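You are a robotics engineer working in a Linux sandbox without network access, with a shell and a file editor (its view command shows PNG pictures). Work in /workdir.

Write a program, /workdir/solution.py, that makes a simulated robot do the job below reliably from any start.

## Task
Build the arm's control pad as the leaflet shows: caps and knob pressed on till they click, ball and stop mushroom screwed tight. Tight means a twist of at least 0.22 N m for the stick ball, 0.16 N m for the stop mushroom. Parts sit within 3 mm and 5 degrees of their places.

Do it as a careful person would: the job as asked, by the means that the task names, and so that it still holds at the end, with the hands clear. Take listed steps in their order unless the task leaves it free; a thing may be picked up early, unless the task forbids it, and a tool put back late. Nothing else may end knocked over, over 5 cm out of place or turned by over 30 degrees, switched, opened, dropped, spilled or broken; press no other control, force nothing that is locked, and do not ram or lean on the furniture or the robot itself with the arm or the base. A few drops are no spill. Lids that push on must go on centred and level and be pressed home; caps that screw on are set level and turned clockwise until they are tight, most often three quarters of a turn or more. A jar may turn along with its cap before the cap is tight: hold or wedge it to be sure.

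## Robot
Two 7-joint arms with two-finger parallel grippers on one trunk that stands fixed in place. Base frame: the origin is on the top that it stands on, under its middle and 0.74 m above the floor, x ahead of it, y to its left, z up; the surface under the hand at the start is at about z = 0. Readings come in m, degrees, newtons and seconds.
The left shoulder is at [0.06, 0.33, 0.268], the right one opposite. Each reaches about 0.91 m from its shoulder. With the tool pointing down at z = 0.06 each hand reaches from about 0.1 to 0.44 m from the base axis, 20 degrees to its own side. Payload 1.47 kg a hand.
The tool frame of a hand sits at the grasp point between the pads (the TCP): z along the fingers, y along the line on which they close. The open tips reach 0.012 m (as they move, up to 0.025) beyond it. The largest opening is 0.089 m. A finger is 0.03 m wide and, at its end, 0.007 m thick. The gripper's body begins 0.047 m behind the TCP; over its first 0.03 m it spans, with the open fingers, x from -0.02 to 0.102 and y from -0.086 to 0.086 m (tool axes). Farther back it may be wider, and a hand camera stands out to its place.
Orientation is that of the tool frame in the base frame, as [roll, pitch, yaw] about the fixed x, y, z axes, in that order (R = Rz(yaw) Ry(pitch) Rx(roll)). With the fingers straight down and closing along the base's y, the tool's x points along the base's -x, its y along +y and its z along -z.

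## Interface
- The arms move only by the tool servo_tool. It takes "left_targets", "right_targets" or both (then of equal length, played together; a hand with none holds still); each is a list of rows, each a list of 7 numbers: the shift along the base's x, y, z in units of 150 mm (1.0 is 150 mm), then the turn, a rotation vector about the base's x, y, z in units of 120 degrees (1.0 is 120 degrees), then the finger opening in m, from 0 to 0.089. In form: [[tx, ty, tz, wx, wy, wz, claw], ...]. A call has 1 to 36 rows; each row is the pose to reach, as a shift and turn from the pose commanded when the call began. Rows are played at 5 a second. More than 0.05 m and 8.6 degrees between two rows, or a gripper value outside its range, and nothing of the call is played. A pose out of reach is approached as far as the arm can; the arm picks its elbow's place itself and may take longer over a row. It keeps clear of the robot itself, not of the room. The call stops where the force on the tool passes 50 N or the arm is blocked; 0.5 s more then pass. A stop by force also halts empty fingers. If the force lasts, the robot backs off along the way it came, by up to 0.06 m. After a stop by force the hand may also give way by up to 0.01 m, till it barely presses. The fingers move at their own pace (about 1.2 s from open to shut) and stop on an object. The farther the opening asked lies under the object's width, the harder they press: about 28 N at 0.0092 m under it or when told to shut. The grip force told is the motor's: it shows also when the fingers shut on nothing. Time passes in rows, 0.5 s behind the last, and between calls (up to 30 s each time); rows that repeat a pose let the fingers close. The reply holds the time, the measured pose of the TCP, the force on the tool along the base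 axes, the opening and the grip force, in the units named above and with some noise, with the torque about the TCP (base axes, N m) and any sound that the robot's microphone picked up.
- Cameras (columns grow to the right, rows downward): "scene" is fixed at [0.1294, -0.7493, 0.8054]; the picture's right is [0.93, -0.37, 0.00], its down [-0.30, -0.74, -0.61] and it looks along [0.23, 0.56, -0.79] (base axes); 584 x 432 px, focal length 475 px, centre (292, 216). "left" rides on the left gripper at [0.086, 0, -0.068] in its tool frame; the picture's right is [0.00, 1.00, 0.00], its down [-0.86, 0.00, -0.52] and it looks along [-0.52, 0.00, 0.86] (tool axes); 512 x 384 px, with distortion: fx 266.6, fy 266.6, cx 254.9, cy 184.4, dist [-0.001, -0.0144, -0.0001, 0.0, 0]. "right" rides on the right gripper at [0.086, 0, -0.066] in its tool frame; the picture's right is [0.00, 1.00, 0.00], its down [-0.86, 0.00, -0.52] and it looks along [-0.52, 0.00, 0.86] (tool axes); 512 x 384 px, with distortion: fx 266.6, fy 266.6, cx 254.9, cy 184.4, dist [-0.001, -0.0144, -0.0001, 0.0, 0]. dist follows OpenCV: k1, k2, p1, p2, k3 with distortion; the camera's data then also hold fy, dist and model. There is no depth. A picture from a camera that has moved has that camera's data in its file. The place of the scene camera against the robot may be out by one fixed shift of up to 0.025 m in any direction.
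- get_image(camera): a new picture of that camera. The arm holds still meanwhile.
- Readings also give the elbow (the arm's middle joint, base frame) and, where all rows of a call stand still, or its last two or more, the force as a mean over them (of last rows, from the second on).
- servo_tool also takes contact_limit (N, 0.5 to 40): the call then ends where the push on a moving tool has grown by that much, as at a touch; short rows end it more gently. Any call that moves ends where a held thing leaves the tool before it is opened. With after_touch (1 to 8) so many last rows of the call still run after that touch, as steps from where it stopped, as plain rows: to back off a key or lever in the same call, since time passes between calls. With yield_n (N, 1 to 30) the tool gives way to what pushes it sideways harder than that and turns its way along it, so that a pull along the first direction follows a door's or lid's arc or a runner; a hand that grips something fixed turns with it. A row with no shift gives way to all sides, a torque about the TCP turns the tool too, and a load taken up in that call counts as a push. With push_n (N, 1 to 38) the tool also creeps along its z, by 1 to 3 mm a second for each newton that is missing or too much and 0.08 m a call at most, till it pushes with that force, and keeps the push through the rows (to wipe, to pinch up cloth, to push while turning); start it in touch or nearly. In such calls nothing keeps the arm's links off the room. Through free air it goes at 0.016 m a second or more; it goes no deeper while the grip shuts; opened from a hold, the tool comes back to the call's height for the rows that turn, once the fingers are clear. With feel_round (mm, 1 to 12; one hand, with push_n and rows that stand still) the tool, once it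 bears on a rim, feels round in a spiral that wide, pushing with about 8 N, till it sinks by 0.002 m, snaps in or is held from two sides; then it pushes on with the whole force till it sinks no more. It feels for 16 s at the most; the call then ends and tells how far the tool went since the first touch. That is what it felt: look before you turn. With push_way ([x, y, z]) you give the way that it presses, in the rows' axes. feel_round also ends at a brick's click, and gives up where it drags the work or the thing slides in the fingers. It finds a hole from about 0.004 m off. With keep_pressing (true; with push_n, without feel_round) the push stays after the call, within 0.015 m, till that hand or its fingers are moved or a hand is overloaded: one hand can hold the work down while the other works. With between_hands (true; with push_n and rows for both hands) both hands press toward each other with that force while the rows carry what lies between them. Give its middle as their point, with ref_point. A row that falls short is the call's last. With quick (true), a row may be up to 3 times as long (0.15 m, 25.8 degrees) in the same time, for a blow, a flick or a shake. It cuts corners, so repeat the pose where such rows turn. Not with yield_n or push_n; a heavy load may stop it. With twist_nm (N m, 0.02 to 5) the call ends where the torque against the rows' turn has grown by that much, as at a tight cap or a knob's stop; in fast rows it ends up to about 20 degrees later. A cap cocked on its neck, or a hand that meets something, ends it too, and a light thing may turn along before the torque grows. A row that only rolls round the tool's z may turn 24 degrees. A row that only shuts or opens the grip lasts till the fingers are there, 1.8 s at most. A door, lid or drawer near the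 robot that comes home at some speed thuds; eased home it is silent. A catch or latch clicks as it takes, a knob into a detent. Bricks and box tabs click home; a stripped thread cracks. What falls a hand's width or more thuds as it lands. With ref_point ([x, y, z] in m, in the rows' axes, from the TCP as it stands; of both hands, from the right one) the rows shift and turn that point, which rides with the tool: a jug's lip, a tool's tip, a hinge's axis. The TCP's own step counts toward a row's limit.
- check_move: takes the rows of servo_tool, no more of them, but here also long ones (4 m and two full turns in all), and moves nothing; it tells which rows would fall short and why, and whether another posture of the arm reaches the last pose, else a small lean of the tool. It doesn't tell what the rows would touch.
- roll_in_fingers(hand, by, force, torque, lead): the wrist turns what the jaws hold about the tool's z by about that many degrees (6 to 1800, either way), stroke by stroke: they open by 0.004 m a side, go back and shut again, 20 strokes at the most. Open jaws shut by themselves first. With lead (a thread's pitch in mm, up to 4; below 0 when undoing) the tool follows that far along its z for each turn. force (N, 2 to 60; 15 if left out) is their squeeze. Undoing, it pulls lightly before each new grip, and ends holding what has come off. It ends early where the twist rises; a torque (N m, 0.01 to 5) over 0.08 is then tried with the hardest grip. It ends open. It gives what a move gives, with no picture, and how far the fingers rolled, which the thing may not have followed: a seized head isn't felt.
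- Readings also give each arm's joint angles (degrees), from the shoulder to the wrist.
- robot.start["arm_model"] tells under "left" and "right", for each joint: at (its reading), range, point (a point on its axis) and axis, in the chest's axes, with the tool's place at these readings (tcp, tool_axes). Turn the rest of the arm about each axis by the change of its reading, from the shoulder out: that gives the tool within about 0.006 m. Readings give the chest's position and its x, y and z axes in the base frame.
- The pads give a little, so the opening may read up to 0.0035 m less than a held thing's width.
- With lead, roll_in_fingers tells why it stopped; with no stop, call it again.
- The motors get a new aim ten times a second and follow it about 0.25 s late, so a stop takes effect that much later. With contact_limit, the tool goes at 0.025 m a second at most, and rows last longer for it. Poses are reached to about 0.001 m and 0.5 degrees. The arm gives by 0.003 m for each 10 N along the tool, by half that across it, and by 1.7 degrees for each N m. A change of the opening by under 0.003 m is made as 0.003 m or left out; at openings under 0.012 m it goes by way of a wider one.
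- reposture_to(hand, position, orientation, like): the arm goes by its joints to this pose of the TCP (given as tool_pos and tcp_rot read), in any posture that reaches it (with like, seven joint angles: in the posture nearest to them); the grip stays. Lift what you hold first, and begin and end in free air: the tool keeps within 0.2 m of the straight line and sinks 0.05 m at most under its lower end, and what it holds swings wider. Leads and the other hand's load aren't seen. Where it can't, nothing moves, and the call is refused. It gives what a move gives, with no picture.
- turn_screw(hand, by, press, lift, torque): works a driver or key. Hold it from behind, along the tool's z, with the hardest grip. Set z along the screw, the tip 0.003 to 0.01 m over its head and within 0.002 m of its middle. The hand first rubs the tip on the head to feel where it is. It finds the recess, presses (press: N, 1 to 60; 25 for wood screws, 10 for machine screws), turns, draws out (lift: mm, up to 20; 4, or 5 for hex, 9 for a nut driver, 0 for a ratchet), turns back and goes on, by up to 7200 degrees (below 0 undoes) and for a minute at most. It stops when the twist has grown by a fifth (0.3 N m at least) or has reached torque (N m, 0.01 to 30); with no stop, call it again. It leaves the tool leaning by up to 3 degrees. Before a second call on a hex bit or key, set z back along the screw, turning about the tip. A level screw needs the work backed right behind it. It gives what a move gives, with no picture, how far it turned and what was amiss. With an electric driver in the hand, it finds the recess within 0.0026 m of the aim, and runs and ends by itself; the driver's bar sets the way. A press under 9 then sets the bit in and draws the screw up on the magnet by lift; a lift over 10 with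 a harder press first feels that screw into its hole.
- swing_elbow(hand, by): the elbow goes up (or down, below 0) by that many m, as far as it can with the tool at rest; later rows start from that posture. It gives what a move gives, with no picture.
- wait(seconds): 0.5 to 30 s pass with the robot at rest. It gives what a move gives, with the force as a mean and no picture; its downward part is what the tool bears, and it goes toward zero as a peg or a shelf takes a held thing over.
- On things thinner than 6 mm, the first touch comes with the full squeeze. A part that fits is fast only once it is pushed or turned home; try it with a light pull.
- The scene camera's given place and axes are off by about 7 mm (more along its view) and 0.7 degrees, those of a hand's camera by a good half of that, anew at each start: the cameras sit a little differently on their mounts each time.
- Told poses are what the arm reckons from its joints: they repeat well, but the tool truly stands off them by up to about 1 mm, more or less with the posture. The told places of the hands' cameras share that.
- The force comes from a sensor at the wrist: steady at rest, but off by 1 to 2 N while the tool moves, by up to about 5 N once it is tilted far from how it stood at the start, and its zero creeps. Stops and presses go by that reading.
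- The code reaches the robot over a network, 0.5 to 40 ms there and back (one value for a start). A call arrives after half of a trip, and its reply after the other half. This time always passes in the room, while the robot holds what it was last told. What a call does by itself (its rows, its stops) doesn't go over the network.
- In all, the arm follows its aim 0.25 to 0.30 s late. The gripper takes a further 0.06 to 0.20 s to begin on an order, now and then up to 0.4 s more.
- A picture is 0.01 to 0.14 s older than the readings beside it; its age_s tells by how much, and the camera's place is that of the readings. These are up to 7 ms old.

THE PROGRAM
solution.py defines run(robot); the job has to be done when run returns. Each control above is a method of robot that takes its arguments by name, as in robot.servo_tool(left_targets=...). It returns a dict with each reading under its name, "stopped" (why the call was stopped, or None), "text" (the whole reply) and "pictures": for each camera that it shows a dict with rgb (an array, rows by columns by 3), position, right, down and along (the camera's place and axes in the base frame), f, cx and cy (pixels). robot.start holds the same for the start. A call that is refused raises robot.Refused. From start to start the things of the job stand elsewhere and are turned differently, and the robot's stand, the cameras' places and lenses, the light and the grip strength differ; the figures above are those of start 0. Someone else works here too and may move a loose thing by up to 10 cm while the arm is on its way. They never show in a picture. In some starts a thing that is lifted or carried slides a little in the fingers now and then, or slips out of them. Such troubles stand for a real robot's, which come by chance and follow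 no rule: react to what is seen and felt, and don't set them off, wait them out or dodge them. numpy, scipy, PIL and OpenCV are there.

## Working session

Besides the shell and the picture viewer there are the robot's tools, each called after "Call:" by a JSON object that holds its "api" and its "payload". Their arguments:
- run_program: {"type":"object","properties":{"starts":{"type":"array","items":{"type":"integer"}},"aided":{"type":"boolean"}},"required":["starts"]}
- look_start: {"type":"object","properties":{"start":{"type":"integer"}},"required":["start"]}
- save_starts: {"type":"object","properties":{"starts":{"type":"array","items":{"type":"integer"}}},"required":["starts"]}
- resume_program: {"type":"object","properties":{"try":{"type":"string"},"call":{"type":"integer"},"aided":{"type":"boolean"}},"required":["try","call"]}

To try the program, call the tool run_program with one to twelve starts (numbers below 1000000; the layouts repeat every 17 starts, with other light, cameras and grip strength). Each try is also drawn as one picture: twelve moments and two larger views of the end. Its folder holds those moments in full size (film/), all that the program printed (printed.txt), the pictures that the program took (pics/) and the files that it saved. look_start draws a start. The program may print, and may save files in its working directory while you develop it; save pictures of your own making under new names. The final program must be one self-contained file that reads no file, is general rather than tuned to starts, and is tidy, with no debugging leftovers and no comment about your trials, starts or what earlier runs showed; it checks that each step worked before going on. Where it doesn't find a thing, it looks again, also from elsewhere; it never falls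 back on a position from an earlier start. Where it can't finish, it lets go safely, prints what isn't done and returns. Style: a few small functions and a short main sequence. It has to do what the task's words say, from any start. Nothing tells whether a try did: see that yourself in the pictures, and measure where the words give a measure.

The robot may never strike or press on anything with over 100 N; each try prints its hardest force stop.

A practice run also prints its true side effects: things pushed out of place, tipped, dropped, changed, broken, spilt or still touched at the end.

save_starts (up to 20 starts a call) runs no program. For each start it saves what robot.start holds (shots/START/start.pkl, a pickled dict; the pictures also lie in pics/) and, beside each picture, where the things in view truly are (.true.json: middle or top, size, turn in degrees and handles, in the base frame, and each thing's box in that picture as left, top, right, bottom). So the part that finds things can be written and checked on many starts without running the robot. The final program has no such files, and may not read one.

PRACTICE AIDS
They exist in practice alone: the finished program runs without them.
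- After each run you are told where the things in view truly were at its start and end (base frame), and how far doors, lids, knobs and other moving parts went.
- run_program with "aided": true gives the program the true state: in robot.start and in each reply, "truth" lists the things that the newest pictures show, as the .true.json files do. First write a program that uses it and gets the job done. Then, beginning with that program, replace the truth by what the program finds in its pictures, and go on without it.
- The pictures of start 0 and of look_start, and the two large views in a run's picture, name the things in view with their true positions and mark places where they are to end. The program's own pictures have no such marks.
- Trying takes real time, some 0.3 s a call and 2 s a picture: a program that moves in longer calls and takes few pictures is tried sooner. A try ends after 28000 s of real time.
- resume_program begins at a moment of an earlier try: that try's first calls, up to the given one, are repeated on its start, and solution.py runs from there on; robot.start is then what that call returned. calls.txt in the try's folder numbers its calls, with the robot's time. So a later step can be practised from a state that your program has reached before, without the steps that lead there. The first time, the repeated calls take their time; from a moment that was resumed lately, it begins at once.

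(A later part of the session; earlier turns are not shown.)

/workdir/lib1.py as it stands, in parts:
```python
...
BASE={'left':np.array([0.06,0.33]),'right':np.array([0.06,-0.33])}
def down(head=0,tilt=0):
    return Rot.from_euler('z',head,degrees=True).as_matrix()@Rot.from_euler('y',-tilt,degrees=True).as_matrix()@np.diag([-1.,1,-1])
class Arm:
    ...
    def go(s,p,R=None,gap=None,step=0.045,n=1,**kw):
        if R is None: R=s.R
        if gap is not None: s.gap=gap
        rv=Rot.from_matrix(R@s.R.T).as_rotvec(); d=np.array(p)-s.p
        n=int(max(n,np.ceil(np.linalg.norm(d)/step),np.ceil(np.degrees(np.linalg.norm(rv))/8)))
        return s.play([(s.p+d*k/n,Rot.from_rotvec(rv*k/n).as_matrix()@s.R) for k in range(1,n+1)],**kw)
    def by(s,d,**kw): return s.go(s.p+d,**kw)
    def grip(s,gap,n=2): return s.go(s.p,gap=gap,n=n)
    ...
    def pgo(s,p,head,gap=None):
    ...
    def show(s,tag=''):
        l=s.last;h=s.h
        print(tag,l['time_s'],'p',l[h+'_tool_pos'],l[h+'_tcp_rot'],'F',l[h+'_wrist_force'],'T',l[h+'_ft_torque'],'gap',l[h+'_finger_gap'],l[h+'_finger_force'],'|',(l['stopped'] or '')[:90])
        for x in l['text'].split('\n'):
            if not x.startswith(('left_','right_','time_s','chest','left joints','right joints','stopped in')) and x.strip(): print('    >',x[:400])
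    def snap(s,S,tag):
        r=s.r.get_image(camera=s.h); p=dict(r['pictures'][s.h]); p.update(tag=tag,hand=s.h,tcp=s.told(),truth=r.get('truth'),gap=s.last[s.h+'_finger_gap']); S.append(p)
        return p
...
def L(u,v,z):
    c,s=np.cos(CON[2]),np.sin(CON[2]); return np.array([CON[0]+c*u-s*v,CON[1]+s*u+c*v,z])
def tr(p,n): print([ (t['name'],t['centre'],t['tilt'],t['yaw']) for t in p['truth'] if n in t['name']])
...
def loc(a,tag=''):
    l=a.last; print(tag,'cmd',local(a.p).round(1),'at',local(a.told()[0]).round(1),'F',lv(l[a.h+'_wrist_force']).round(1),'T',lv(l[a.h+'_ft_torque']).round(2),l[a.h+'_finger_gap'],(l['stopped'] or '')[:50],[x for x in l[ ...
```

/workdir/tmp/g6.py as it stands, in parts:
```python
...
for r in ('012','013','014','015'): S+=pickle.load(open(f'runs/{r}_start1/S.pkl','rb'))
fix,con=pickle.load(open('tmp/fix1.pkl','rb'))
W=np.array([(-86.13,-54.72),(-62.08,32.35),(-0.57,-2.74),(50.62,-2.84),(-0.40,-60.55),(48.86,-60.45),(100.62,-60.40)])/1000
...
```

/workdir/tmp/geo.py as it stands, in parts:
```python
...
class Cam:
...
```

View /workdir/tmp/a.png

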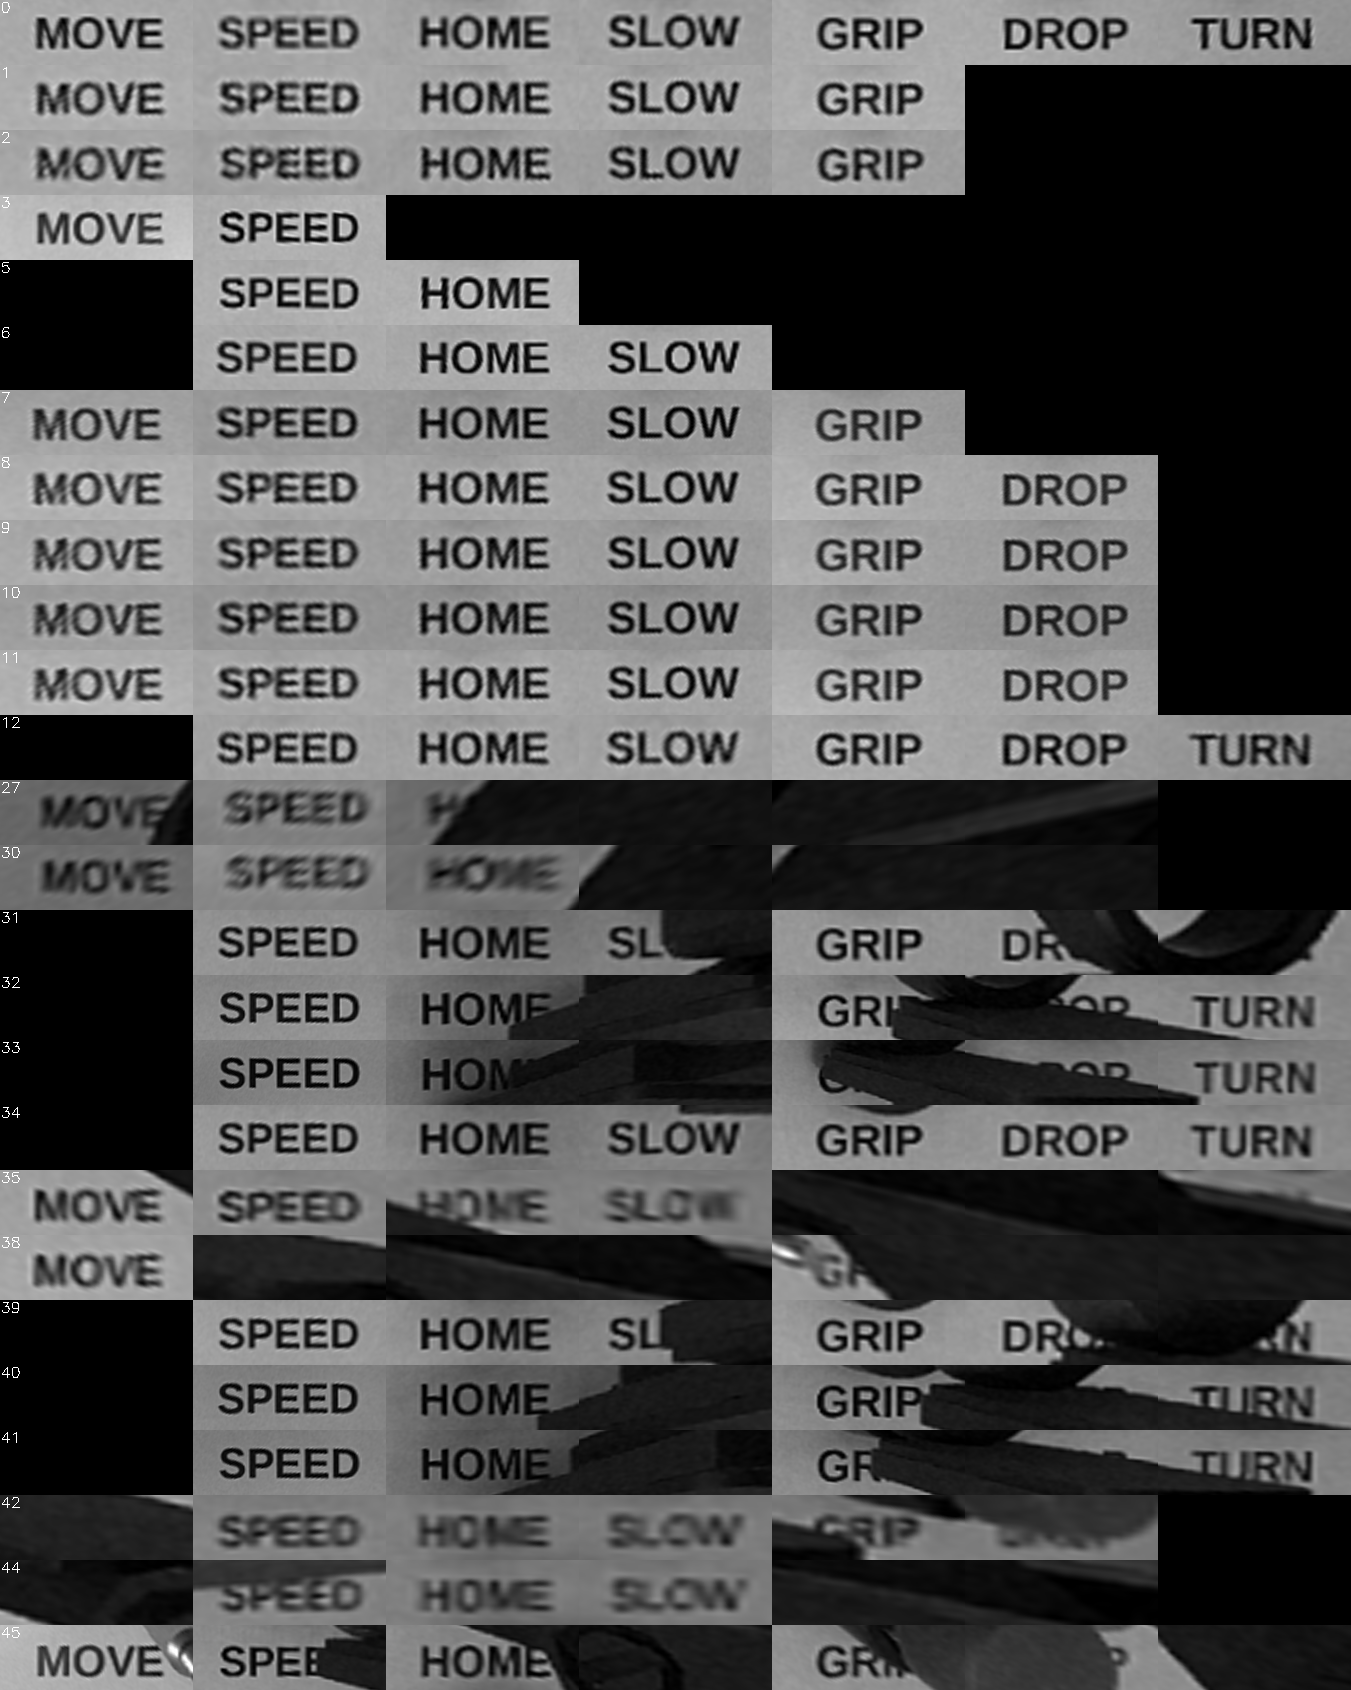

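```bash
cd /workdir && cat > e.py <<'EOF'
def run(robot):
    a=Arm(robot,'left'); b=Arm(robot,'right'); S=[]
    b.by([0,0,0.15]); b.pgo([0.185,-0.113,0.5],0)
    flip=False
    for (u,v,z,back) in [(0.02,-0.01,0.2,0.0),(-0.07,0.005,0.115,0.02),(0.03,-0.015,0.115,0.02),(0.09,0.0,0.115,0.02)]:
        rels=list(range(330,29,-30))
        for rel in (rels[::-1] if flip else rels):
            P=L(u,v,z); d=P[:2]-BASE['left']; H=np.degrees(np.arctan2(d[1],d[0]))+rel
            P[:2]+=back*np.array([np.cos(np.radians(H)),np.sin(np.radians(H))])
            a.pgo(P,H); a.grip(a.gap); a.snap(S,'c')
        flip=not flip
    pickle.dump(S,open('S.pkl','wb'))
EOF
cat lib1.py e.py > solution.py
```

```text
(no output)
```

Call:
{"api": "run_program", "payload": {"starts": [1]}}

```text
start 1: the program ran to its end; ended at 107 s after 134 calls; force stops 0; side effects: none; picture: runs/018_start1/film.png
truly, at the start (base frame, m): pad console middle [0.354, 0.194, 0.04], turned -134.0 degrees; button ring middle [0.065, 0.078, 0.006], turned -56.0 degrees; button ring middle [0.226, 0.271, 0.006], turned 91.0 degrees; button ring middle [0.452, 0.372, 0.006], turned -90.0 degrees; button ring middle [0.328, -0.042, 0.006], turned -128.0 degrees; button ring middle [0.302, 0.469, 0.006], turned 120.0 degrees; dust disc middle [0.613, 0.378, 0.006], turned 26.0 degrees; stick sleeve middle [0.21, 0.063, 0.011], turned -121.0 degrees; stop collar middle [0.093, -0.087, 0.006], turned -41.0 degrees; button cap middle [0.553, 0.289, 0.01], turned -25.0 degrees; button cap middle [0.17, -0.165, 0.01], turned -75.0 degrees; button cap middle [0.466, 0.112, 0.01], turned -177.0 degrees; button cap middle [0.084, 0.162, 0.01], turned -148.0 degrees; button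 cap middle [0.176, 0.362, 0.01], turned -98.0 degrees; stop mushroom middle [0.11, 0.01, 0.014], turned -62.0 degrees; speed knob middle [0.524, 0.354, 0.01], turned -45.0 degrees
truly, at the end (base frame, m): pad console middle [0.354, 0.194, 0.04], turned -134.0 degrees; button ring middle [0.065, 0.078, 0.006], turned -56.0 degrees; button ring middle [0.226, 0.271, 0.006], turned 91.0 degrees; button ring middle [0.452, 0.372, 0.006], turned -90.0 degrees; button ring middle [0.328, -0.042, 0.006], turned -128.0 degrees; button ring middle [0.302, 0.469, 0.006], turned 120.0 degrees; dust disc middle [0.613, 0.378, 0.006], turned 26.0 degrees; stick sleeve middle [0.21, 0.063, 0.011], turned -121.0 degrees; stop collar middle [0.093, -0.087, 0.006], turned -41.0 degrees; button cap middle [0.553, 0.289, 0.01], turned -25.0 degrees; button cap middle [0.17, -0.165, 0.01], turned -75.0 degrees; button cap middle [0.466, 0.112, 0.01], turned -177.0 degrees; button cap middle [0.084, 0.162, 0.01], turned -148.0 degrees; button cap middle [0.176, 0.362, 0.01], turned -98.0 degrees; stick ball middle [0.036, 0.237, 0.016], turned 15.0 degrees; stop mushroom middle [0.11, 0.01, 0.014], turned -62.0 degrees
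```

```bash
cd /workdir && cat > tmp/g7.py <<'EOF'
import sys; sys.path.insert(0,'tmp')
from geo import *
from scipy.optimize import least_squares
from scipy.ndimage import map_coordinates, gaussian_filter1d
np.set_printoptions(suppress=True,precision=2,linewidth=170)
S=pickle.load(open('runs/018_start1/S.pkl','rb'))
fix,con=pickle.load(open('tmp/fix1.pkl','rb'))
W=np.array([(-86.13,-54.72),(-62.08,32.35),(-0.57,-2.74),(50.62,-2.84),(-0.40,-60.55),(48.86,-60.45),(100.62,-60.40)])/1000
res=0.00025
def patch(cam,c,U=.022,V=.007,cn=None):
    u,v=np.meshgrid(np.arange(-U,U+1e-6,res),np.arange(-V,V+1e-6,res))
    m=cam.px(L(con,np.stack([u+c[0],v+c[1],u*0+0.036],-1))).astype(np.float32)
    if m.min()<1 or m[...,0].max()>510 or m[...,1].max()>382: return None
    return cv2.remap(cam.rgb.astype(np.float32).mean(2),m[...,0],m[...,1],cv2.INTER_CUBIC)
def ink(g): 
    bg=cv2.blur(cv2.morphologyEx(cv2.GaussianBlur(g,(0,0),2),cv2.MORPH_CLOSE,np.ones((21,21))),(15,15)); return 1-g/bg
def peak(r):
    j,i=np.unravel_index(r.argmax(),r.shape)
    if not(0<i<r.shape[1]-1 and 0<j<r.shape[0]-1): return None,0
    f=lambda a,b,c:(a-c)/(2*(a-2*b+c))
    return np.array([i+f(*r[j,i-1:i+2]),j+f(*r[j-1:j+2,i])])-(np.array(r.shape[::-1])-1)/2,r.max()
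cams=[Cam(p,fix) for p in S]
T=[np.median([ink(g) for g in (patch(c,w,.02,.0055) for c in cams) if g is not None and g.mean()>100],0).astype(np.float32) for w in W]
for it in range(2):
    obs=[];al=[[] for w in W]
    for i,c in enumerate(cams):
        for k,w in enumerate(W):
            g=patch(c,w,.022,.0075)
            if g is None: continue
            d,q=peak(cv2.matchTemplate(ink(g),T[k],cv2.TM_CCOEFF_NORMED))
            if q>0.88 and g.min()>15:
                obs.append((i,k,c.px(L(con,np.r_[w+d*res,0.036])))); al[k].append(ink(patch(c,w+d*res,.02,.0055)))
    T=[np.median(a,0).astype(np.float32) for a in al]
print(len(obs))
I=np.array([o[0] for o in obs]);K=np.array([o[1] for o in obs]);O=np.array([o[2] for o in obs])
def rs(x):
    P=L(con,np.c_[x[6:20].reshape(7,2),np.full(7,0.036)])
    out=np.zeros_like(O)
    for i in set(I): 
        c=Cam(S[i],x[:6]); c.f=c.f*(1+x[20]); out[I==i]=c.px(P[K[I==i]])
    return (out-O).ravel()
s=least_squares(rs,np.r_[fix,W.ravel(),0],x_scale=0.001,loss='soft_l1',f_scale=0.3); x=s.x
print('fix',x[:3]*1000,np.degrees(x[3:6]),x[20],'rms',s.fun.std()); W2=x[6:20].reshape(7,2); print(((W2-W)*1000).T)
fix=x[:6]
P=L(con,np.c_[W2,np.full(7,0.036)]); fixes={}
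for i in sorted(set(I)):
    m=I==i
    if m.sum()<3: continue
    f=lambda y:np.r_[(Cam(S[i],fix+y).px(P[K[m]])-O[m]).ravel()/0.05,y[:3]/0.0005,y[3:]/0.001]
    s=least_squares(f,np.zeros(6),x_scale=0.001); fixes[i]=fix+s.x
    c0,c1=Cam(S[i],fix),Cam(S[i],fix+s.x)
    ctr=P[K[m]].mean(0); e=c0.R@(c1.R.T@(ctr-c1.t))+c0.t-ctr
    print(i,m.sum(),'err mm',e*1000,'rms px',(s.fun[:-6].std()*0.05).round(3))
cv2.imwrite('tmp/a.png',np.vstack([255-t[::-1]*255 for t in T]).clip(0,255))
for k,t in enumerate(T):
    d=np.clip(t-0.15,0,1); yy,xx=np.mgrid[:t.shape[0],:t.shape[1]]
    cen=np.array([(d*xx).sum()/d.sum()-80,(d*yy).sum()/d.sum()-22])*res
    px=t.max(0);py=t.max(1); xs=np.nonzero(px>0.35)[0]; ys=np.nonzero(py>0.35)[0]
    print(k,(W2[k]+cen)*1000,'box',(W2[k][0]+(np.array([xs[0],xs[-1]])-80)*res)*1000,(W2[k][1]+(np.array([ys[0],ys[-1]])-22)*res)*1000)
pickle.dump((fixes,con,W2,T,fix),open('tmp/fix2.pkl','wb'))
EOF
python3 tmp/g7.py
```

```text
numpy/_core/fromnumeric.py:3860: RuntimeWarning: Mean of empty slice.
  return _methods._mean(a, axis=axis, dtype=dtype,
numpy/_core/_methods.py:144: RuntimeWarning: invalid value encountered in scalar divide
  ret = ret.dtype.type(ret / rcount)
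Traceback (most recent call last):
  File "/workdir/tmp/g7.py", line 30, in <module>
    d,q=peak(cv2.matchTemplate(ink(g),T[k],cv2.TM_CCOEFF_NORMED))
             ~~~~~~~~~~~~~~~~~^^^^^^^^^^^^^^^^^^^^^^^^^^^^^^^^^^
cv2.error: OpenCV(4.12.0) :-1: error: (-5:Bad argument) in function 'matchTemplate'
> Overload resolution failed:
>  - templ is not a numpy array, neither a scalar
>  - Expected Ptr<cv::UMat> for argument 'templ'
```

```bash
cd /workdir && sed -i 's/ and g.min()>15//' tmp/g7.py && python3 tmp/g7.py
```

```text
223
fix [0.46 1.89 2.02] [-0.34  0.09 -0.44] 0.0006124225567213716 rms 0.18363096117688602
[[ 0.28 -0.02  0.03 -0.05  0.17  0.13  0.06]
 [-0.13 -0.35 -0.09  0.04  0.08  0.17  0.28]]
0 7 err mm [-0.1   0.11  0.11] rms px 0.022
1 6 err mm [ 0.11 -0.09  0.2 ] rms px 0.012
2 6 err mm [0.02 0.06 0.15] rms px 0.015
3 5 err mm [-0.05 -0.18  0.06] rms px 0.014
4 5 err mm [-0.05  0.03  0.02] rms px 0.012
5 7 err mm [ 0.08 -0.12 -0.25] rms px 0.035
6 7 err mm [ 0.14  0.02 -0.17] rms px 0.033
7 7 err mm [-0.05 -0.01 -0.07] rms px 0.036
8 7 err mm [ 0.14 -0.22 -0.02] rms px 0.023
9 6 err mm [ 0.11 -0.19 -0.04] rms px 0.024
10 6 err mm [-0.11 -0.07  0.02] rms px 0.026
13 3 err mm [0.03 0.14 0.13] rms px 0.053
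14 3 err mm [ 0.02  0.08 -0.09] rms px 0.007
15 5 err mm [ 0.14 -0.11 -0.  ] rms px 0.028
16 4 err mm [0.12 0.   0.31] rms px 0.022
17 6 err mm [0.17 0.14 0.11] rms px 0.028
18 7 err mm [-0.08 -0.04  0.26] rms px 0.029
19 6 err mm [0.03 0.12 0.07] rms px 0.02
20 4 err mm [ 0.09 -0.09  0.13] rms px 0.025
21 4 err mm [-0.04  0.1   0.26] rms px 0.05
22 6 err mm [0.01 0.07 0.12] rms px 0.024
23 5 err mm [0.06 0.08 0.08] rms px 0.017
24 5 err mm [-0.35 -0.07  0.05] rms px 0.024
25 5 err mm [-0.08  0.14  0.3 ] rms px 0.024
26 5 err mm [ 0.17  0.14 -0.13] rms px 0.016
27 6 err mm [-0.   -0.12  0.07] rms px 0.028
28 6 err mm [ 0.19  0.12 -0.22] rms px 0.029
29 7 err mm [-0.14  0.01  0.02] rms px 0.041
30 6 err mm [ 0.08 -0.2   0.12] rms px 0.038
31 6 err mm [-0.05 -0.06  0.09] rms px 0.028
32 6 err mm [-0.24  0.15  0.2 ] rms px 0.026
33 4 err mm [-0.02  0.11  0.19] rms px 0.011
34 5 err mm [ 0.07 -0.    0.14] rms px 0.019
35 6 err mm [-0.19  0.07  0.24] rms px 0.026
36 4 err mm [-0.2   0.14  0.17] rms px 0.015
37 6 err mm [ 0.08 -0.17  0.01] rms px 0.034
38 4 err mm [0.05 0.09 0.04] rms px 0.016
39 5 err mm [-0.01  0.12 -0.36] rms px 0.024
40 3 err mm [0.01 0.04 0.01] rms px 0.006
41 3 err mm [-0.06 -0.04  0.  ] rms px 0.026
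43 3 err mm [-0.04  0.15  0.06] rms px 0.008
0 [-84.38 -55.  ] box [-100.6   -69.35] [-59.1  -51.35]
1 [-62.31  32.12] box [-79.6 -45.1] [28.25 35.75]
2 [-0.23 -2.86] box [-16.04  15.96] [-6.83  1.17]
3 [50.34 -2.93] box [33.82 66.32] [-6.8  1.2]
4 [ -0.28 -60.63] box [-12.98  13.02] [-64.72 -56.97]
5 [ 49.07 -60.56] box [34.49 65.24] [-64.78 -56.78]
6 [101.06 -60.59] box [ 84.68 114.43] [-64.62 -56.87][ WARN:0@11.884] global loadsave.cpp:1063 imwrite_ Unsupported depth image for selected encoder is fallbacked to CV_8U.
```

```bash
cd /workdir && cat > tmp/g8.py <<'EOF'
import sys; sys.path.insert(0,'tmp')
from geo import *
from scipy.optimize import least_squares
from scipy.ndimage import map_coordinates, gaussian_filter1d
np.set_printoptions(suppress=True,precision=2,linewidth=170)
S=pickle.load(open('runs/018_start1/S.pkl','rb'))
fixes,con,W,T,fix=pickle.load(open('tmp/fix2.pkl','rb'))
cams=[Cam(S[i],f) for i,f in fixes.items()]
res=0.1
def ortho(c,z,R=16):
    u,v=np.meshgrid(np.arange(-R,R+1e-6,res),np.arange(R,-R-1e-6,-res)); A=[]
    for cam in cams:
        m=cam.px(L(con,np.stack([u+c[0],v+c[1],u*0+z],-1)/1000)).astype(np.float32)
        if m.min()<1 or m[...,0].max()>510 or m[...,1].max()>382: continue
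        g=cv2.remap(cam.rgb.astype(np.float32),m[...,0],m[...,1],cv2.INTER_CUBIC)
        if g[0].mean()<70 or g[-1].mean()<70: continue
        A.append(g)
    return np.mean(A,0),len(A)
def circle(im,r,w=1.0):
    c=np.array([160.,160.]); a=np.linspace(0,2*np.pi,120,endpoint=False); n=np.c_[np.cos(a),np.sin(a)]; R=r/res
    for it in range(4):
        t=np.arange(-w/res,w/res+.1,.5); P=c+n[:,None]*(R+t)[None,:,None]
        g=np.stack([map_coordinates(im[...,k],[P[...,1],P[...,0]],order=1) for k in range(3)],-1)
        d=gaussian_filter1d(g,3,axis=1,order=1,mode='nearest'); e=(d*d).sum(2); o=t[e.argmax(1)]
        s=least_squares(lambda x:n@x[:2]+x[2]-o,np.zeros(3),loss='cauchy',f_scale=0.7); c+=s.x[:2]; R+=s.x[2]
    return (c-160)*res*[1,-1],R*res,np.median(abs(s.fun))*res,np.sqrt(e.max(1)).mean()
F=[('HOME',(0,21),41,12),('HOME',(0,21),52,4),('SLOW',(50,21),41,12),('SLOW',(50,21),52,4),('GRIP',(0,-37),41,12),('GRIP',(0,-37),52,4),('DROP',(50,-37),41,12),('DROP',(50,-37),52,4),('TURN',(100,-37),41,12),('TURN',(100,-37),52,4),
   ('stop',(112,35.5),48,11),('stop',(112,35.5),60,4),('speed',(-62,51),39,6),('speed',(-62,51),51,3),('stick',(-86,-23),80,3),('stick',(-86,-23),70,4.5),('stick',(-86,-23),36,4.5),('stop',(112,35.5),36,11)]
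ims=[]
for n,c,z,r in F:
    out=[]
    for dz in (-1,-.5,0,.5,1):
        im,k=ortho(c,z+dz); d,R,e,g=circle(im,r); out.append((g,z+dz,d,R,e,im))
    g,zz,d,R,e,im=max(out,key=lambda o:o[0])
    print(n,k,'z',zz,np.array(c)+d,'D',round(2*R,2),'e',round(e,3),np.array([o[0] for o in out]))
    im=im.clip(0,255).astype(np.uint8)[...,::-1].copy(); cv2.circle(im,tuple(((160+d*[1,-1]/res)*16).astype(int)),int(R/res*16),(0,255,255),1,cv2.LINE_AA,4); ims.append(cv2.resize(im,(260,260)))
cv2.imwrite('tmp/a.png',np.vstack([np.hstack(ims[i:i+6]) for i in (0,6,12)]))
EOF
time python3 tmp/g8.py
```

```text
HOME 37 z 40 [-0.12 20.91] D 24.85 e 0.051 [2.46 2.06 1.42 1.67 1.79]
HOME 35 z 51.5 [-0.13 20.8 ] D 7.53 e 0.095 [1.99 2.03 1.92 1.73 1.51]
SLOW 36 z 40 [49.89 20.96] D 24.83 e 0.051 [2.36 1.98 1.47 1.6  1.74]
SLOW 36 z 51.5 [49.83 20.88] D 7.59 e 0.048 [1.87 1.89 1.75 1.66 1.56]
GRIP 37 z 40 [  0.01 -37.07] D 24.74 e 0.051 [3.33 2.93 2.33 2.66 2.57]
GRIP 37 z 51.5 [  0.07 -37.13] D 7.52 e 0.05 [2.51 2.77 2.52 2.15 1.66]
DROP 35 z 40 [ 50.   -36.96] D 24.76 e 0.09 [3.   2.61 2.12 2.5  2.43]
DROP 35 z 52 [ 49.99 -37.43] D 6.62 e 0.097 [2.14 2.44 2.45 2.15 1.76]
TURN 29 z 40 [ 99.95 -36.84] D 24.91 e 0.051 [2.77 2.59 2.28 2.14 2.29]
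TURN 29 z 51 [100.05 -36.95] D 7.92 e 0.051 [2.35 2.29 2.11 1.94 1.66]
stop 24 z 48 [111.88  35.07] D 21.83 e 0.049 [3.76 4.18 4.33 4.15 3.76]
stop 22 z 59 [111.88  35.12] D 7.9 e 0.05 [1.91 1.86 1.8  1.45 1.03]
speed 20 z 39 [-62.19  50.97] D 11.0 e 0.061 [2.6  2.74 3.18 2.95 2.62]
speed 20 z 51 [-62.18  50.95] D 4.09 e 0.052 [1.74 2.69 2.98 2.8  2.25]
stick 20 z 79.5 [-85.64 -23.5 ] D 4.6 e 0.158 [3.79 4.11 3.65 2.88 2.38]
stick 23 z 69 [-85.05 -23.32] D 9.0 e 0.047 [4.27 3.93 3.38 2.95 2.62]
stick 27 z 36 [-85.07 -23.35] D 9.02 e 0.048 [2.2  2.48 2.64 2.63 2.51]
stop 24 z 36 [111.91  35.11] D 21.72 e 0.052 [2.62 2.92 3.05 3.01 2.83]
real	0m57.794s
user	0m54.609s
sys	0m9.356s
```

View /workdir/tmp/a.png

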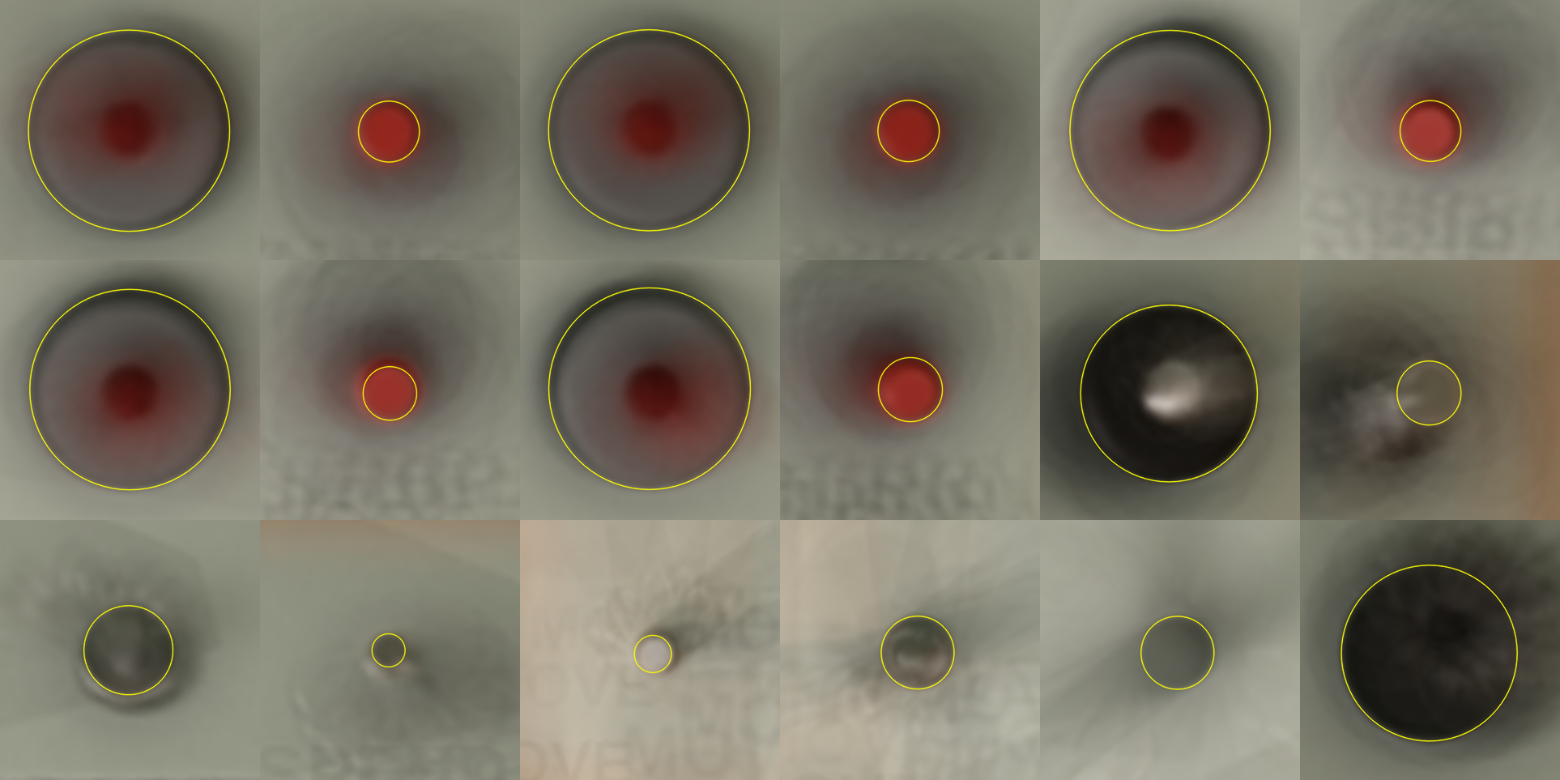

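```bash
cd /workdir && cat > e.py <<'EOF'
def run(robot):
    a=Arm(robot,'left'); S=[]; a.gap=0.025
    a.go(L(0.1119,0.0351,0.0955)); a.grip(a.gap,3); loc(a,'centre')
    a.go(a.p,n=5,push_n=5); loc(a,'push')
    for k in range(3):
        a.go(a.p,Rot.from_euler('z',-40,degrees=True).as_matrix()@a.R,push_n=5,twist_nm=0.15); loc(a,'turn'); print(a.last['left_tcp_rot'],a.last['left_joint angles'])
    p=a.snap(S,'mushroom'); tr(p,'mushroom')
    for k in range(3):
        a.last=robot.roll_in_fingers(hand='left',by=360,force=15,torque=0.22,lead=1.5); a.show('roll')
        p=a.snap(S,'mushroom'); tr(p,'mushroom')
    pickle.dump(S,open('S.pkl','wb'))
EOF
cat lib1.py e.py > solution.py
```

```text
(no output)
```

Call:
{"api": "resume_program", "payload": {"try": "runs/017_start1", "call": 215, "aided": true}}

```text
start 1: the program ran to its end; ended at 312 s after 13 calls; force stops 0; side effects: none; picture: runs/019_start1/film.png
truly, at the start (base frame, m): pad console middle [0.354, 0.194, 0.04], turned -134.0 degrees; button ring middle [0.065, 0.078, 0.006], turned -56.0 degrees; button ring middle [0.226, 0.271, 0.006], turned 91.0 degrees; button ring middle [0.452, 0.372, 0.006], turned -90.0 degrees; button ring middle [0.328, -0.042, 0.006], turned -128.0 degrees; button ring middle [0.302, 0.469, 0.006], turned 120.0 degrees; dust disc middle [0.613, 0.378, 0.006], turned 26.0 degrees; stick sleeve middle [0.21, 0.063, 0.011], turned -121.0 degrees; stop collar middle [0.093, -0.087, 0.006], turned -41.0 degrees; button cap middle [0.553, 0.289, 0.01], turned -25.0 degrees; button cap middle [0.17, -0.165, 0.01], turned -75.0 degrees; button cap middle [0.466, 0.112, 0.01], turned -177.0 degrees; button cap middle [0.084, 0.162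, 0.01], turned -148.0 degrees; button cap middle [0.176, 0.362, 0.01], turned -98.0 degrees; stop mushroom middle [0.11, 0.01, 0.014], turned -62.0 degrees; speed knob middle [0.524, 0.354, 0.01], turned -45.0 degrees
truly, at the end (base frame, m): pad console middle [0.353, 0.194, 0.04], turned -134.0 degrees; button ring middle [0.065, 0.078, 0.006], turned -56.0 degrees; button ring middle [0.226, 0.271, 0.006], turned 91.0 degrees; button ring middle [0.452, 0.372, 0.006], turned -90.0 degrees; button ring middle [0.328, -0.042, 0.006], turned -128.0 degrees; button ring middle [0.328, 0.219, 0.042], turned 119.0 degrees; dust disc middle [0.397, 0.271, 0.042], turned 23.0 degrees; stick sleeve middle [0.397, 0.271, 0.059], turned -136.0 degrees; stop collar middle [0.301, 0.089, 0.042], turned 30.0 degrees; button cap middle [0.328, 0.22, 0.055], turned -27.0 degrees; button cap middle [0.17, -0.165, 0.01], turned -75.0 degrees; button cap middle [0.466, 0.112, 0.01], turned -177.0 degrees; button cap middle [0.084, 0.162, 0.01], turned -148.0 degrees; button cap middle [0.176, 0.362, 0.01], turned -98.0 degrees; stick ball middle [0.036, 0.237, 0.016], turned 15.0 degrees; stop mushroom middle [0.301, 0.089, 0.063], turned -22.0 degrees
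centre cmd [111.9  35.1  95.5] at [112.4  34.9  94.8] F [-3.3 -0.7  3.8] T [-0.07  0.1   0.  ] 0.0389  []
push cmd [112.2  35.   94.6] at [112.2  35.   94.6] F [-3.3 -0.5  3.8] T [-0.09  0.08  0.  ] 0.0389  []
turn cmd [111.7  34.1  89.5] at [111.7  34.1  89.5] F [-2.9 -3.3  5.3] T [-0.04 -0.02  0.01] 0.0389  []
[179.9, 0.1, 5.8] [16.5, -11.8, 29.6, 153.8, 9.9, 36.9, 43.4]
turn cmd [111.6  34.1  89.4] at [111.6  34.1  89.4] F [-5.2 -4.7  6.1] T [ 0.02 -0.08  0.04] 0.0389  []
[-179.9, 0.3, -34.1] [21.1, -11.1, 24.7, 153.6, 7.7, 37.1, 5.2]
turn cmd [111.4  34.1  89.2] at [111.4  34.1  89.2] F [-6.3 -2.2  4.6] T [-0.03  0.18  0.03] 0.0389  []
[-180.0, 0.4, -74.1] [25.7, -10.7, 20.1, 153.6, 5.8, 37.0, -33.3]
[('stop mushroom', [0.301, 0.089, 0.066], 0, -117.0)]
roll 254.7 p [0.3011, 0.0894, 0.0884] [179.5, 0.4, -74.2] F [0.4, 0.1, 0.2] T [-0.02, 0.07, 0.0] gap 0.0576 0.1 | 
    > fingers rolled: 360.0
    > strokes: 4
[('stop mushroom', [0.301, 0.089, 0.065], 0, -118.0)]
roll 284.4 p [0.3014, 0.0889, 0.087] [178.4, 0.8, -74.3] F [0.3, -0.2, 0.4] T [0.02, 0.05, -0.01] gap 0.0576 0.1 | 
    > fingers rolled: 360.0
    > strokes: 4
[('stop mushroom', [0.301, 0.089, 0.064], 0, -118.0)]
roll 311.8 p [0.3014, 0.0888, 0.0859] [178.3, 0.4, -99.6] F [0.4, -0.2, 0.4] T [0.03, 0.07, 0.0] gap 0.0581 0.0 | the twist at the wrist rose to the torque asked for
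    > fingers rolled: 251.0
    > strokes: 4
    > stopped: the twist at the wrist rose to the torque asked for
[('stop mushroom', [0.301, 0.089, 0.063], 0, -22.0)]
```

```bash
cd /workdir && tail -1 runs/019_start1/calls.txt; cat > e.py <<'EOF'
def run(robot):
    a=Arm(robot,'left'); S=[]
    a.go(a.p+up*0.03,down(-134.2-60)); a.go(np.array([0.3012,0.0889,0.0859]))
    a.grip(0.02,3); loc(a,'grip')
    def turn(d):
        a.R=a.R; R=Rot.from_euler('z',-d,degrees=True).as_matrix()@a.R
        a.go(a.p,R); a.R=R; a.grip(a.gap,4); print(d,a.last['left_tcp_rot'][2],end=' '); loc(a)
    for k in range(8): turn(-2)
    for k in range(30): turn(3)
    p=a.snap(S,'mushroom'); tr(p,'mushroom'); tr(p,'console')
EOF
cat lib1.py e.py > solution.py
```

```text
228 311.9 s get_image
```

Call:
{"api": "resume_program", "payload": {"try": "runs/019_start1", "call": 228, "aided": true}}

```text
start 1: the program ran to its end; ended at 397 s after 80 calls; force stops 0; side effects: pad stop is still touched; picture: runs/020_start1/film.png
truly, at the start (base frame, m): pad console middle [0.354, 0.194, 0.04], turned -134.0 degrees; button ring middle [0.065, 0.078, 0.006], turned -56.0 degrees; button ring middle [0.226, 0.271, 0.006], turned 91.0 degrees; button ring middle [0.452, 0.372, 0.006], turned -90.0 degrees; button ring middle [0.328, -0.042, 0.006], turned -128.0 degrees; button ring middle [0.302, 0.469, 0.006], turned 120.0 degrees; dust disc middle [0.613, 0.378, 0.006], turned 26.0 degrees; stick sleeve middle [0.21, 0.063, 0.011], turned -121.0 degrees; stop collar middle [0.093, -0.087, 0.006], turned -41.0 degrees; button cap middle [0.553, 0.289, 0.01], turned -25.0 degrees; button cap middle [0.17, -0.165, 0.01], turned -75.0 degrees; button cap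 middle [0.466, 0.112, 0.01], turned -177.0 degrees; button cap middle [0.084, 0.162, 0.01], turned -148.0 degrees; button cap middle [0.176, 0.362, 0.01], turned -98.0 degrees; stop mushroom middle [0.11, 0.01, 0.014], turned -62.0 degrees; speed knob middle [0.524, 0.354, 0.01], turned -45.0 degrees
truly, at the end (base frame, m): pad console middle [0.353, 0.194, 0.04], turned -134.0 degrees; button ring middle [0.065, 0.078, 0.006], turned -56.0 degrees; button ring middle [0.226, 0.271, 0.006], turned 91.0 degrees; button ring middle [0.452, 0.372, 0.006], turned -90.0 degrees; button ring middle [0.328, -0.042, 0.006], turned -128.0 degrees; button ring middle [0.328, 0.219, 0.042], turned 119.0 degrees; dust disc middle [0.397, 0.271, 0.042], turned 22.0 degrees; stick sleeve middle [0.397, 0.271, 0.059], turned -136.0 degrees; stop collar middle [0.301, 0.089, 0.042], turned 30.0 degrees; button cap middle [0.328, 0.22, 0.055], turned -27.0 degrees; button cap middle [0.17, -0.165, 0.01], turned -75.0 degrees; button cap middle [0.466, 0.112, 0.01], turned -177.0 degrees; button cap middle [0.084, 0.162, 0.01], turned -148.0 degrees; button cap middle [0.176, 0.362, 0.01], turned -98.0 degrees; stick ball middle [0.036, 0.237, 0.016], turned 15.0 degrees; stop mushroom middle [0.301, 0.089, 0.063], turned -27.0 degrees
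  34.5  85.9] at [111.2  34.2  86.1] F [0.7 0.8 0.6] T [-0.04 -0.08  0.57] 0.0396  []
3 -24.5  cmd [111.5  34.5  85.9] at [111.4  34.6  86. ] F [0.7 1.  0.4] T [-0.06  0.01  0.55] 0.0401  []
3 -27.5  cmd [111.5  34.5  85.9] at [111.3  34.7  86. ] F [0.9 0.5 0.5] T [-0.02  0.01  0.51] 0.0401  []
3 -30.5  cmd [111.5  34.5  85.9] at [111.4  34.8  86. ] F [0.8 0.5 0.4] T [-0.06  0.06  0.4 ] 0.0401  []
3 -33.7  cmd [111.5  34.5  85.9] at [111.4  34.8  86. ] F [0.5 0.6 0.4] T [-0.04  0.07  0.37] 0.0396  []
3 -36.7  cmd [111.5  34.5  85.9] at [111.4  35.   86. ] F [0.6 0.8 0.7] T [0.   0.01 0.26] 0.0391  []
3 -40.0  cmd [111.5  34.5  85.9] at [111.6  34.4  86. ] F [-0.1 -0.4  0.9] T [-0.04 -0.03  0.18] 0.0389  []
3 -42.3  cmd [111.5  34.5  85.9] at [111.6  34.6  86.1] F [0.4 0.3 0.7] T [-0.02 -0.02  0.45] 0.0384  []
3 -44.9  cmd [111.5  34.5  85.9] at [111.5  34.6  86. ] F [1.  0.6 0.7] T [-0.04  0.01  0.65] 0.0391  []
3 -48.1  cmd [111.5  34.5  85.9] at [111.5  34.6  86. ] F [0.6 0.5 0.6] T [-0.04 -0.01  0.69] 0.0396  []
3 -51.0  cmd [111.5  34.5  85.9] at [111.5  34.6  86. ] F [1.  0.7 0.5] T [-0.07  0.    0.61] 0.0396  []
3 -54.5  cmd [111.5  34.5  85.9] at [111.6  34.7  86. ] F [0.7 0.7 0.6] T [-0.05 -0.05  0.52] 0.0401  []
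3 -57.1  cmd [111.5  34.5  85.9] at [111.6  34.7  86. ] F [0.7 0.1 0.7] T [-0.04  0.01  0.48] 0.0401  []
3 -60.7  cmd [111.5  34.5  85.9] at [111.7  34.7  86. ] F [2.6 1.2 0.3] T [0.01 0.02 0.41] 0.0401  []
3 -63.8  cmd [111.5  34.5  85.9] at [111.6  34.3  86. ] F [ 0.1 -0.5  0.8] T [-0.06  0.01  0.37] 0.0396  []
3 -66.8  cmd [111.5  34.5  85.9] at [111.7  34.6  86.1] F [0.9 0.8 0.7] T [-0.05  0.01  0.31] 0.0391  []
3 -70.0  cmd [111.5  34.5  85.9] at [111.5  34.1  86.1] F [0.1 0.4 0.5] T [-0.04  0.01  0.18] 0.0389  []
3 -72.3  cmd [111.5  34.5  85.9] at [111.4  34.   86.1] F [0.6 0.2 0.5] T [-0.02  0.02  0.51] 0.0384  []
3 -75.2  cmd [111.5  34.5  85.9] at [111.4  33.9  86.1] F [ 0.8 -0.2  0.9] T [-0.03  0.03  0.65] 0.0391  []
3 -78.2  cmd [111.5  34.5  85.9] at [111.4  34.   86.1] F [0.4 0.2 0.4] T [-0.06  0.01  0.69] 0.0396  []
3 -81.4  cmd [111.5  34.5  85.9] at [111.4  33.9  86. ] F [0.6 0.1 0.4] T [0.01 0.04 0.65] 0.0396  []
3 -84.5  cmd [111.5  34.5  85.9] at [111.4  34.1  86. ] F [0.9 0.1 0.6] T [-0.13 -0.05  0.48] 0.0401  []
3 -87.2  cmd [111.5  34.5  85.9] at [111.2  33.9  86. ] F [0.6 0.6 0.5] T [-0.08 -0.01  0.51] 0.0401  []
[('stop mushroom', [0.301, 0.089, 0.063], 0, -27.0)]
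[('pad console', [0.353, 0.194, 0.04], 0, -134.0)]
```

```bash
cd /workdir && sed 's/cmd \[[^]]*\]//' runs/020_start1/printed.txt | cut -c1-150
```

```text
grip  at [111.4  34.   86.1] F [-1.1 -0.2  1.1] T [-0.09  0.02  0.  ] 0.0396  []
-2 -13.0   at [111.4  34.   86.1] F [-0.7  0.   0.7] T [-0.06 -0.03 -0.31] 0.0396  []
-2 -10.9   at [111.4  34.   86.1] F [-0.5  0.2  0.7] T [-0.07 -0.06 -0.23] 0.0396  []
-2 -8.8   at [111.4  34.   86.1] F [-0.3  0.4  0.6] T [-0.09 -0.03 -0.24] 0.0396  []
-2 -6.8   at [111.4  34.   86.1] F [-0.4  0.2  0.6] T [-0.05 -0.03 -0.21] 0.0396  []
-2 -4.7   at [111.4  34.   86.1] F [-0.4  0.1  0.7] T [-0.05 -0.03 -0.2 ] 0.0396  []
-2 -2.6   at [111.4  34.   86.2] F [-0.1  0.2  0.6] T [-0.04 -0.01 -0.16] 0.0396  []
-2 -0.8   at [111.4  34.   86.2] F [-0.2  0.1  0.8] T [-0.03 -0.03 -0.15] 0.0396  []
-2 1.4   at [111.4  34.   86.2] F [-0.1  0.1  0.8] T [-0.06 -0.01 -0.12] 0.0396  []
3 -0.9   at [111.4  34.   86.2] F [0.  0.1 0.5] T [-0.02 -0.01  0.14] 0.0396  []
3 -3.9   at [111.4  34.   86.2] F [0.3 0.3 0.8] T [-0.04  0.02  0.18] 0.0396  []
3 -6.7   at [111.4  34.   86.1] F [0.1 0.5 0.5] T [-0.06 -0.01  0.18] 0.0396  []
3 -9.6   at [111.4  34.   86.1] F [0.1 0.4 0.5] T [-0.04 -0.01  0.24] 0.0396  []
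3 -12.7   at [111.4  34.   86.1] F [0.1 0.4 0.6] T [-0.06 -0.01  0.27] 0.0396  []
3 -15.7   at [111.4  34.   86.1] F [0.1 0.5 0.5] T [-0.04 -0.01  0.25] 0.0396  []
3 -18.8   at [111.4  33.9  86.1] F [0.2 0.5 0.8] T [-0.06  0.    0.27] 0.0396  []
3 -21.0   at [111.2  34.2  86.1] F [0.7 0.8 0.6] T [-0.04 -0.08  0.57] 0.0396  []
3 -24.5   at [111.4  34.6  86. ] F [0.7 1.  0.4] T [-0.06  0.01  0.55] 0.0401  []
3 -27.5   at [111.3  34.7  86. ] F [0.9 0.5 0.5] T [-0.02  0.01  0.51] 0.0401  []
3 -30.5   at [111.4  34.8  86. ] F [0.8 0.5 0.4] T [-0.06  0.06  0.4 ] 0.0401  []
3 -33.7   at [111.4  34.8  86. ] F [0.5 0.6 0.4] T [-0.04  0.07  0.37] 0.0396  []
3 -36.7   at [111.4  35.   86. ] F [0.6 0.8 0.7] T [0.   0.01 0.26] 0.0391  []
3 -40.0   at [111.6  34.4  86. ] F [-0.1 -0.4  0.9] T [-0.04 -0.03  0.18] 0.0389  []
3 -42.3   at [111.6  34.6  86.1] F [0.4 0.3 0.7] T [-0.02 -0.02  0.45] 0.0384  []
3 -44.9   at [111.5  34.6  86. ] F [1.  0.6 0.7] T [-0.04  0.01  0.65] 0.0391  []
3 -48.1   at [111.5  34.6  86. ] F [0.6 0.5 0.6] T [-0.04 -0.01  0.69] 0.0396  []
3 -51.0   at [111.5  34.6  86. ] F [1.  0.7 0.5] T [-0.07  0.    0.61] 0.0396  []
3 -54.5   at [111.6  34.7  86. ] F [0.7 0.7 0.6] T [-0.05 -0.05  0.52] 0.0401  []
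3 -57.1   at [111.6  34.7  86. ] F [0.7 0.1 0.7] T [-0.04  0.01  0.48] 0.0401  []
3 -60.7   at [111.7  34.7  86. ] F [2.6 1.2 0.3] T [0.01 0.02 0.41] 0.0401  []
3 -63.8   at [111.6  34.3  86. ] F [ 0.1 -0.5  0.8] T [-0.06  0.01  0.37] 0.0396  []
3 -66.8   at [111.7  34.6  86.1] F [0.9 0.8 0.7] T [-0.05  0.01  0.31] 0.0391  []
3 -70.0   at [111.5  34.1  86.1] F [0.1 0.4 0.5] T [-0.04  0.01  0.18] 0.0389  []
3 -72.3   at [111.4  34.   86.1] F [0.6 0.2 0.5] T [-0.02  0.02  0.51] 0.0384  []
3 -75.2   at [111.4  33.9  86.1] F [ 0.8 -0.2  0.9] T [-0.03  0.03  0.65] 0.0391  []
3 -78.2   at [111.4  34.   86.1] F [0.4 0.2 0.4] T [-0.06  0.01  0.69] 0.0396  []
3 -81.4   at [111.4  33.9  86. ] F [0.6 0.1 0.4] T [0.01 0.04 0.65] 0.0396  []
3 -84.5   at [111.4  34.1  86. ] F [0.9 0.1 0.6] T [-0.13 -0.05  0.48] 0.0401  []
3 -87.2   at [111.2  33.9  86. ] F [0.6 0.6 0.5] T [-0.08 -0.01  0.51] 0.0401  []
[('stop mushroom', [0.301, 0.089, 0.063], 0, -27.0)]
[('pad console', [0.353, 0.194, 0.04], 0, -134.0)]
```

```bash
cd /workdir && for r in 005_start3 006_start3; do wc -l runs/$r/printed.txt; done; cut -c1-330 runs/005_start3/printed.txt | awk 'NR%6==0' | head -14; python3 -c "
import pickle
d=pickle.load(open('shots/1/start.pkl','rb'))
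m=d['arm_model']['left']
import json;print(json.dumps(m,default=lambda x:x.tolist())[:1800])"
```

```text
173 runs/005_start3/printed.txt
59 runs/006_start3/printed.txt
left_finger_gap: 0.0888
right_wrist_force: [0.1, 0.1, 0.1]
left joints allow a turn about the tool's z of: [250.0, -180.0]
left_wrist_force: [0.4, -0.1, -0.2]
right_tool_pos: [0.3897, -0.3298, 0.2507]
right_joint angles: [-20.6, -30.0, 17.8, 139.7, 9.0, 69.3, -8.4]
left_tool_pos: [0.2254, 0.6154, 0.4008]
left_joint angles: [-36.7, -28.3, -16.1, 113.8, -7.7, 93.3, 8.5]
right_finger_gap: 0.0888
chest axes: [[1.0, 0.0, 0.0], [0.0, 1.0, 0.0], [0.0, 0.0, 1.0]]
left_tool_pos: [0.2254, 0.6153, 0.4008]
left_joint angles: [-36.7, -28.3, -16.1, 113.9, -7.7, 93.3, 8.5]
right_finger_gap: 0.0888
chest axes: [[1.0, 0.0, 0.0], [0.0, 1.0, 0.0], [0.0, 0.0, 1.0]]
{"at": [-49.27, -46.12, 15.9, 138.88, 11.41, 86.18, 141.16], "range": [[-175.0, 175.0], [-116.0, 118.0], [-175.0, 175.0], [-3.0, 181.0], [-175.0, 175.0], [-95.0, 178.0], [-175.0, 175.0]], "point": [[0.06, 0.33, 0.0], [0.06, 0.33, 0.0], [-0.0778, 0.17, 0.2031], [-0.0441, 0.1871, 0.2395], [0.2356, 0.3928, 0.2926], [0.2356, 0.3928, 0.2926], [0.2948, 0.4405, 0.1956]], "axis": [[0.0, 0.0, -1.0], [-0.7578, 0.6525, 0.0], [0.4703, 0.5462, -0.6932], [-0.6049, 0.7714, 0.1975], [-0.7769, -0.6262, 0.0663], [-0.6275, 0.7786, 0.0001], [-0.0002, -0.0003, 1.0]], "slides": [false, false, false, false, false, false, false], "tcp": [0.2948, 0.4405, 0.0458], "tool_axes": [[-1.0, -0.0005, -0.0002], [-0.0005, 1.0, 0.0003], [0.0002, 0.0003, -1.0]]}
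```

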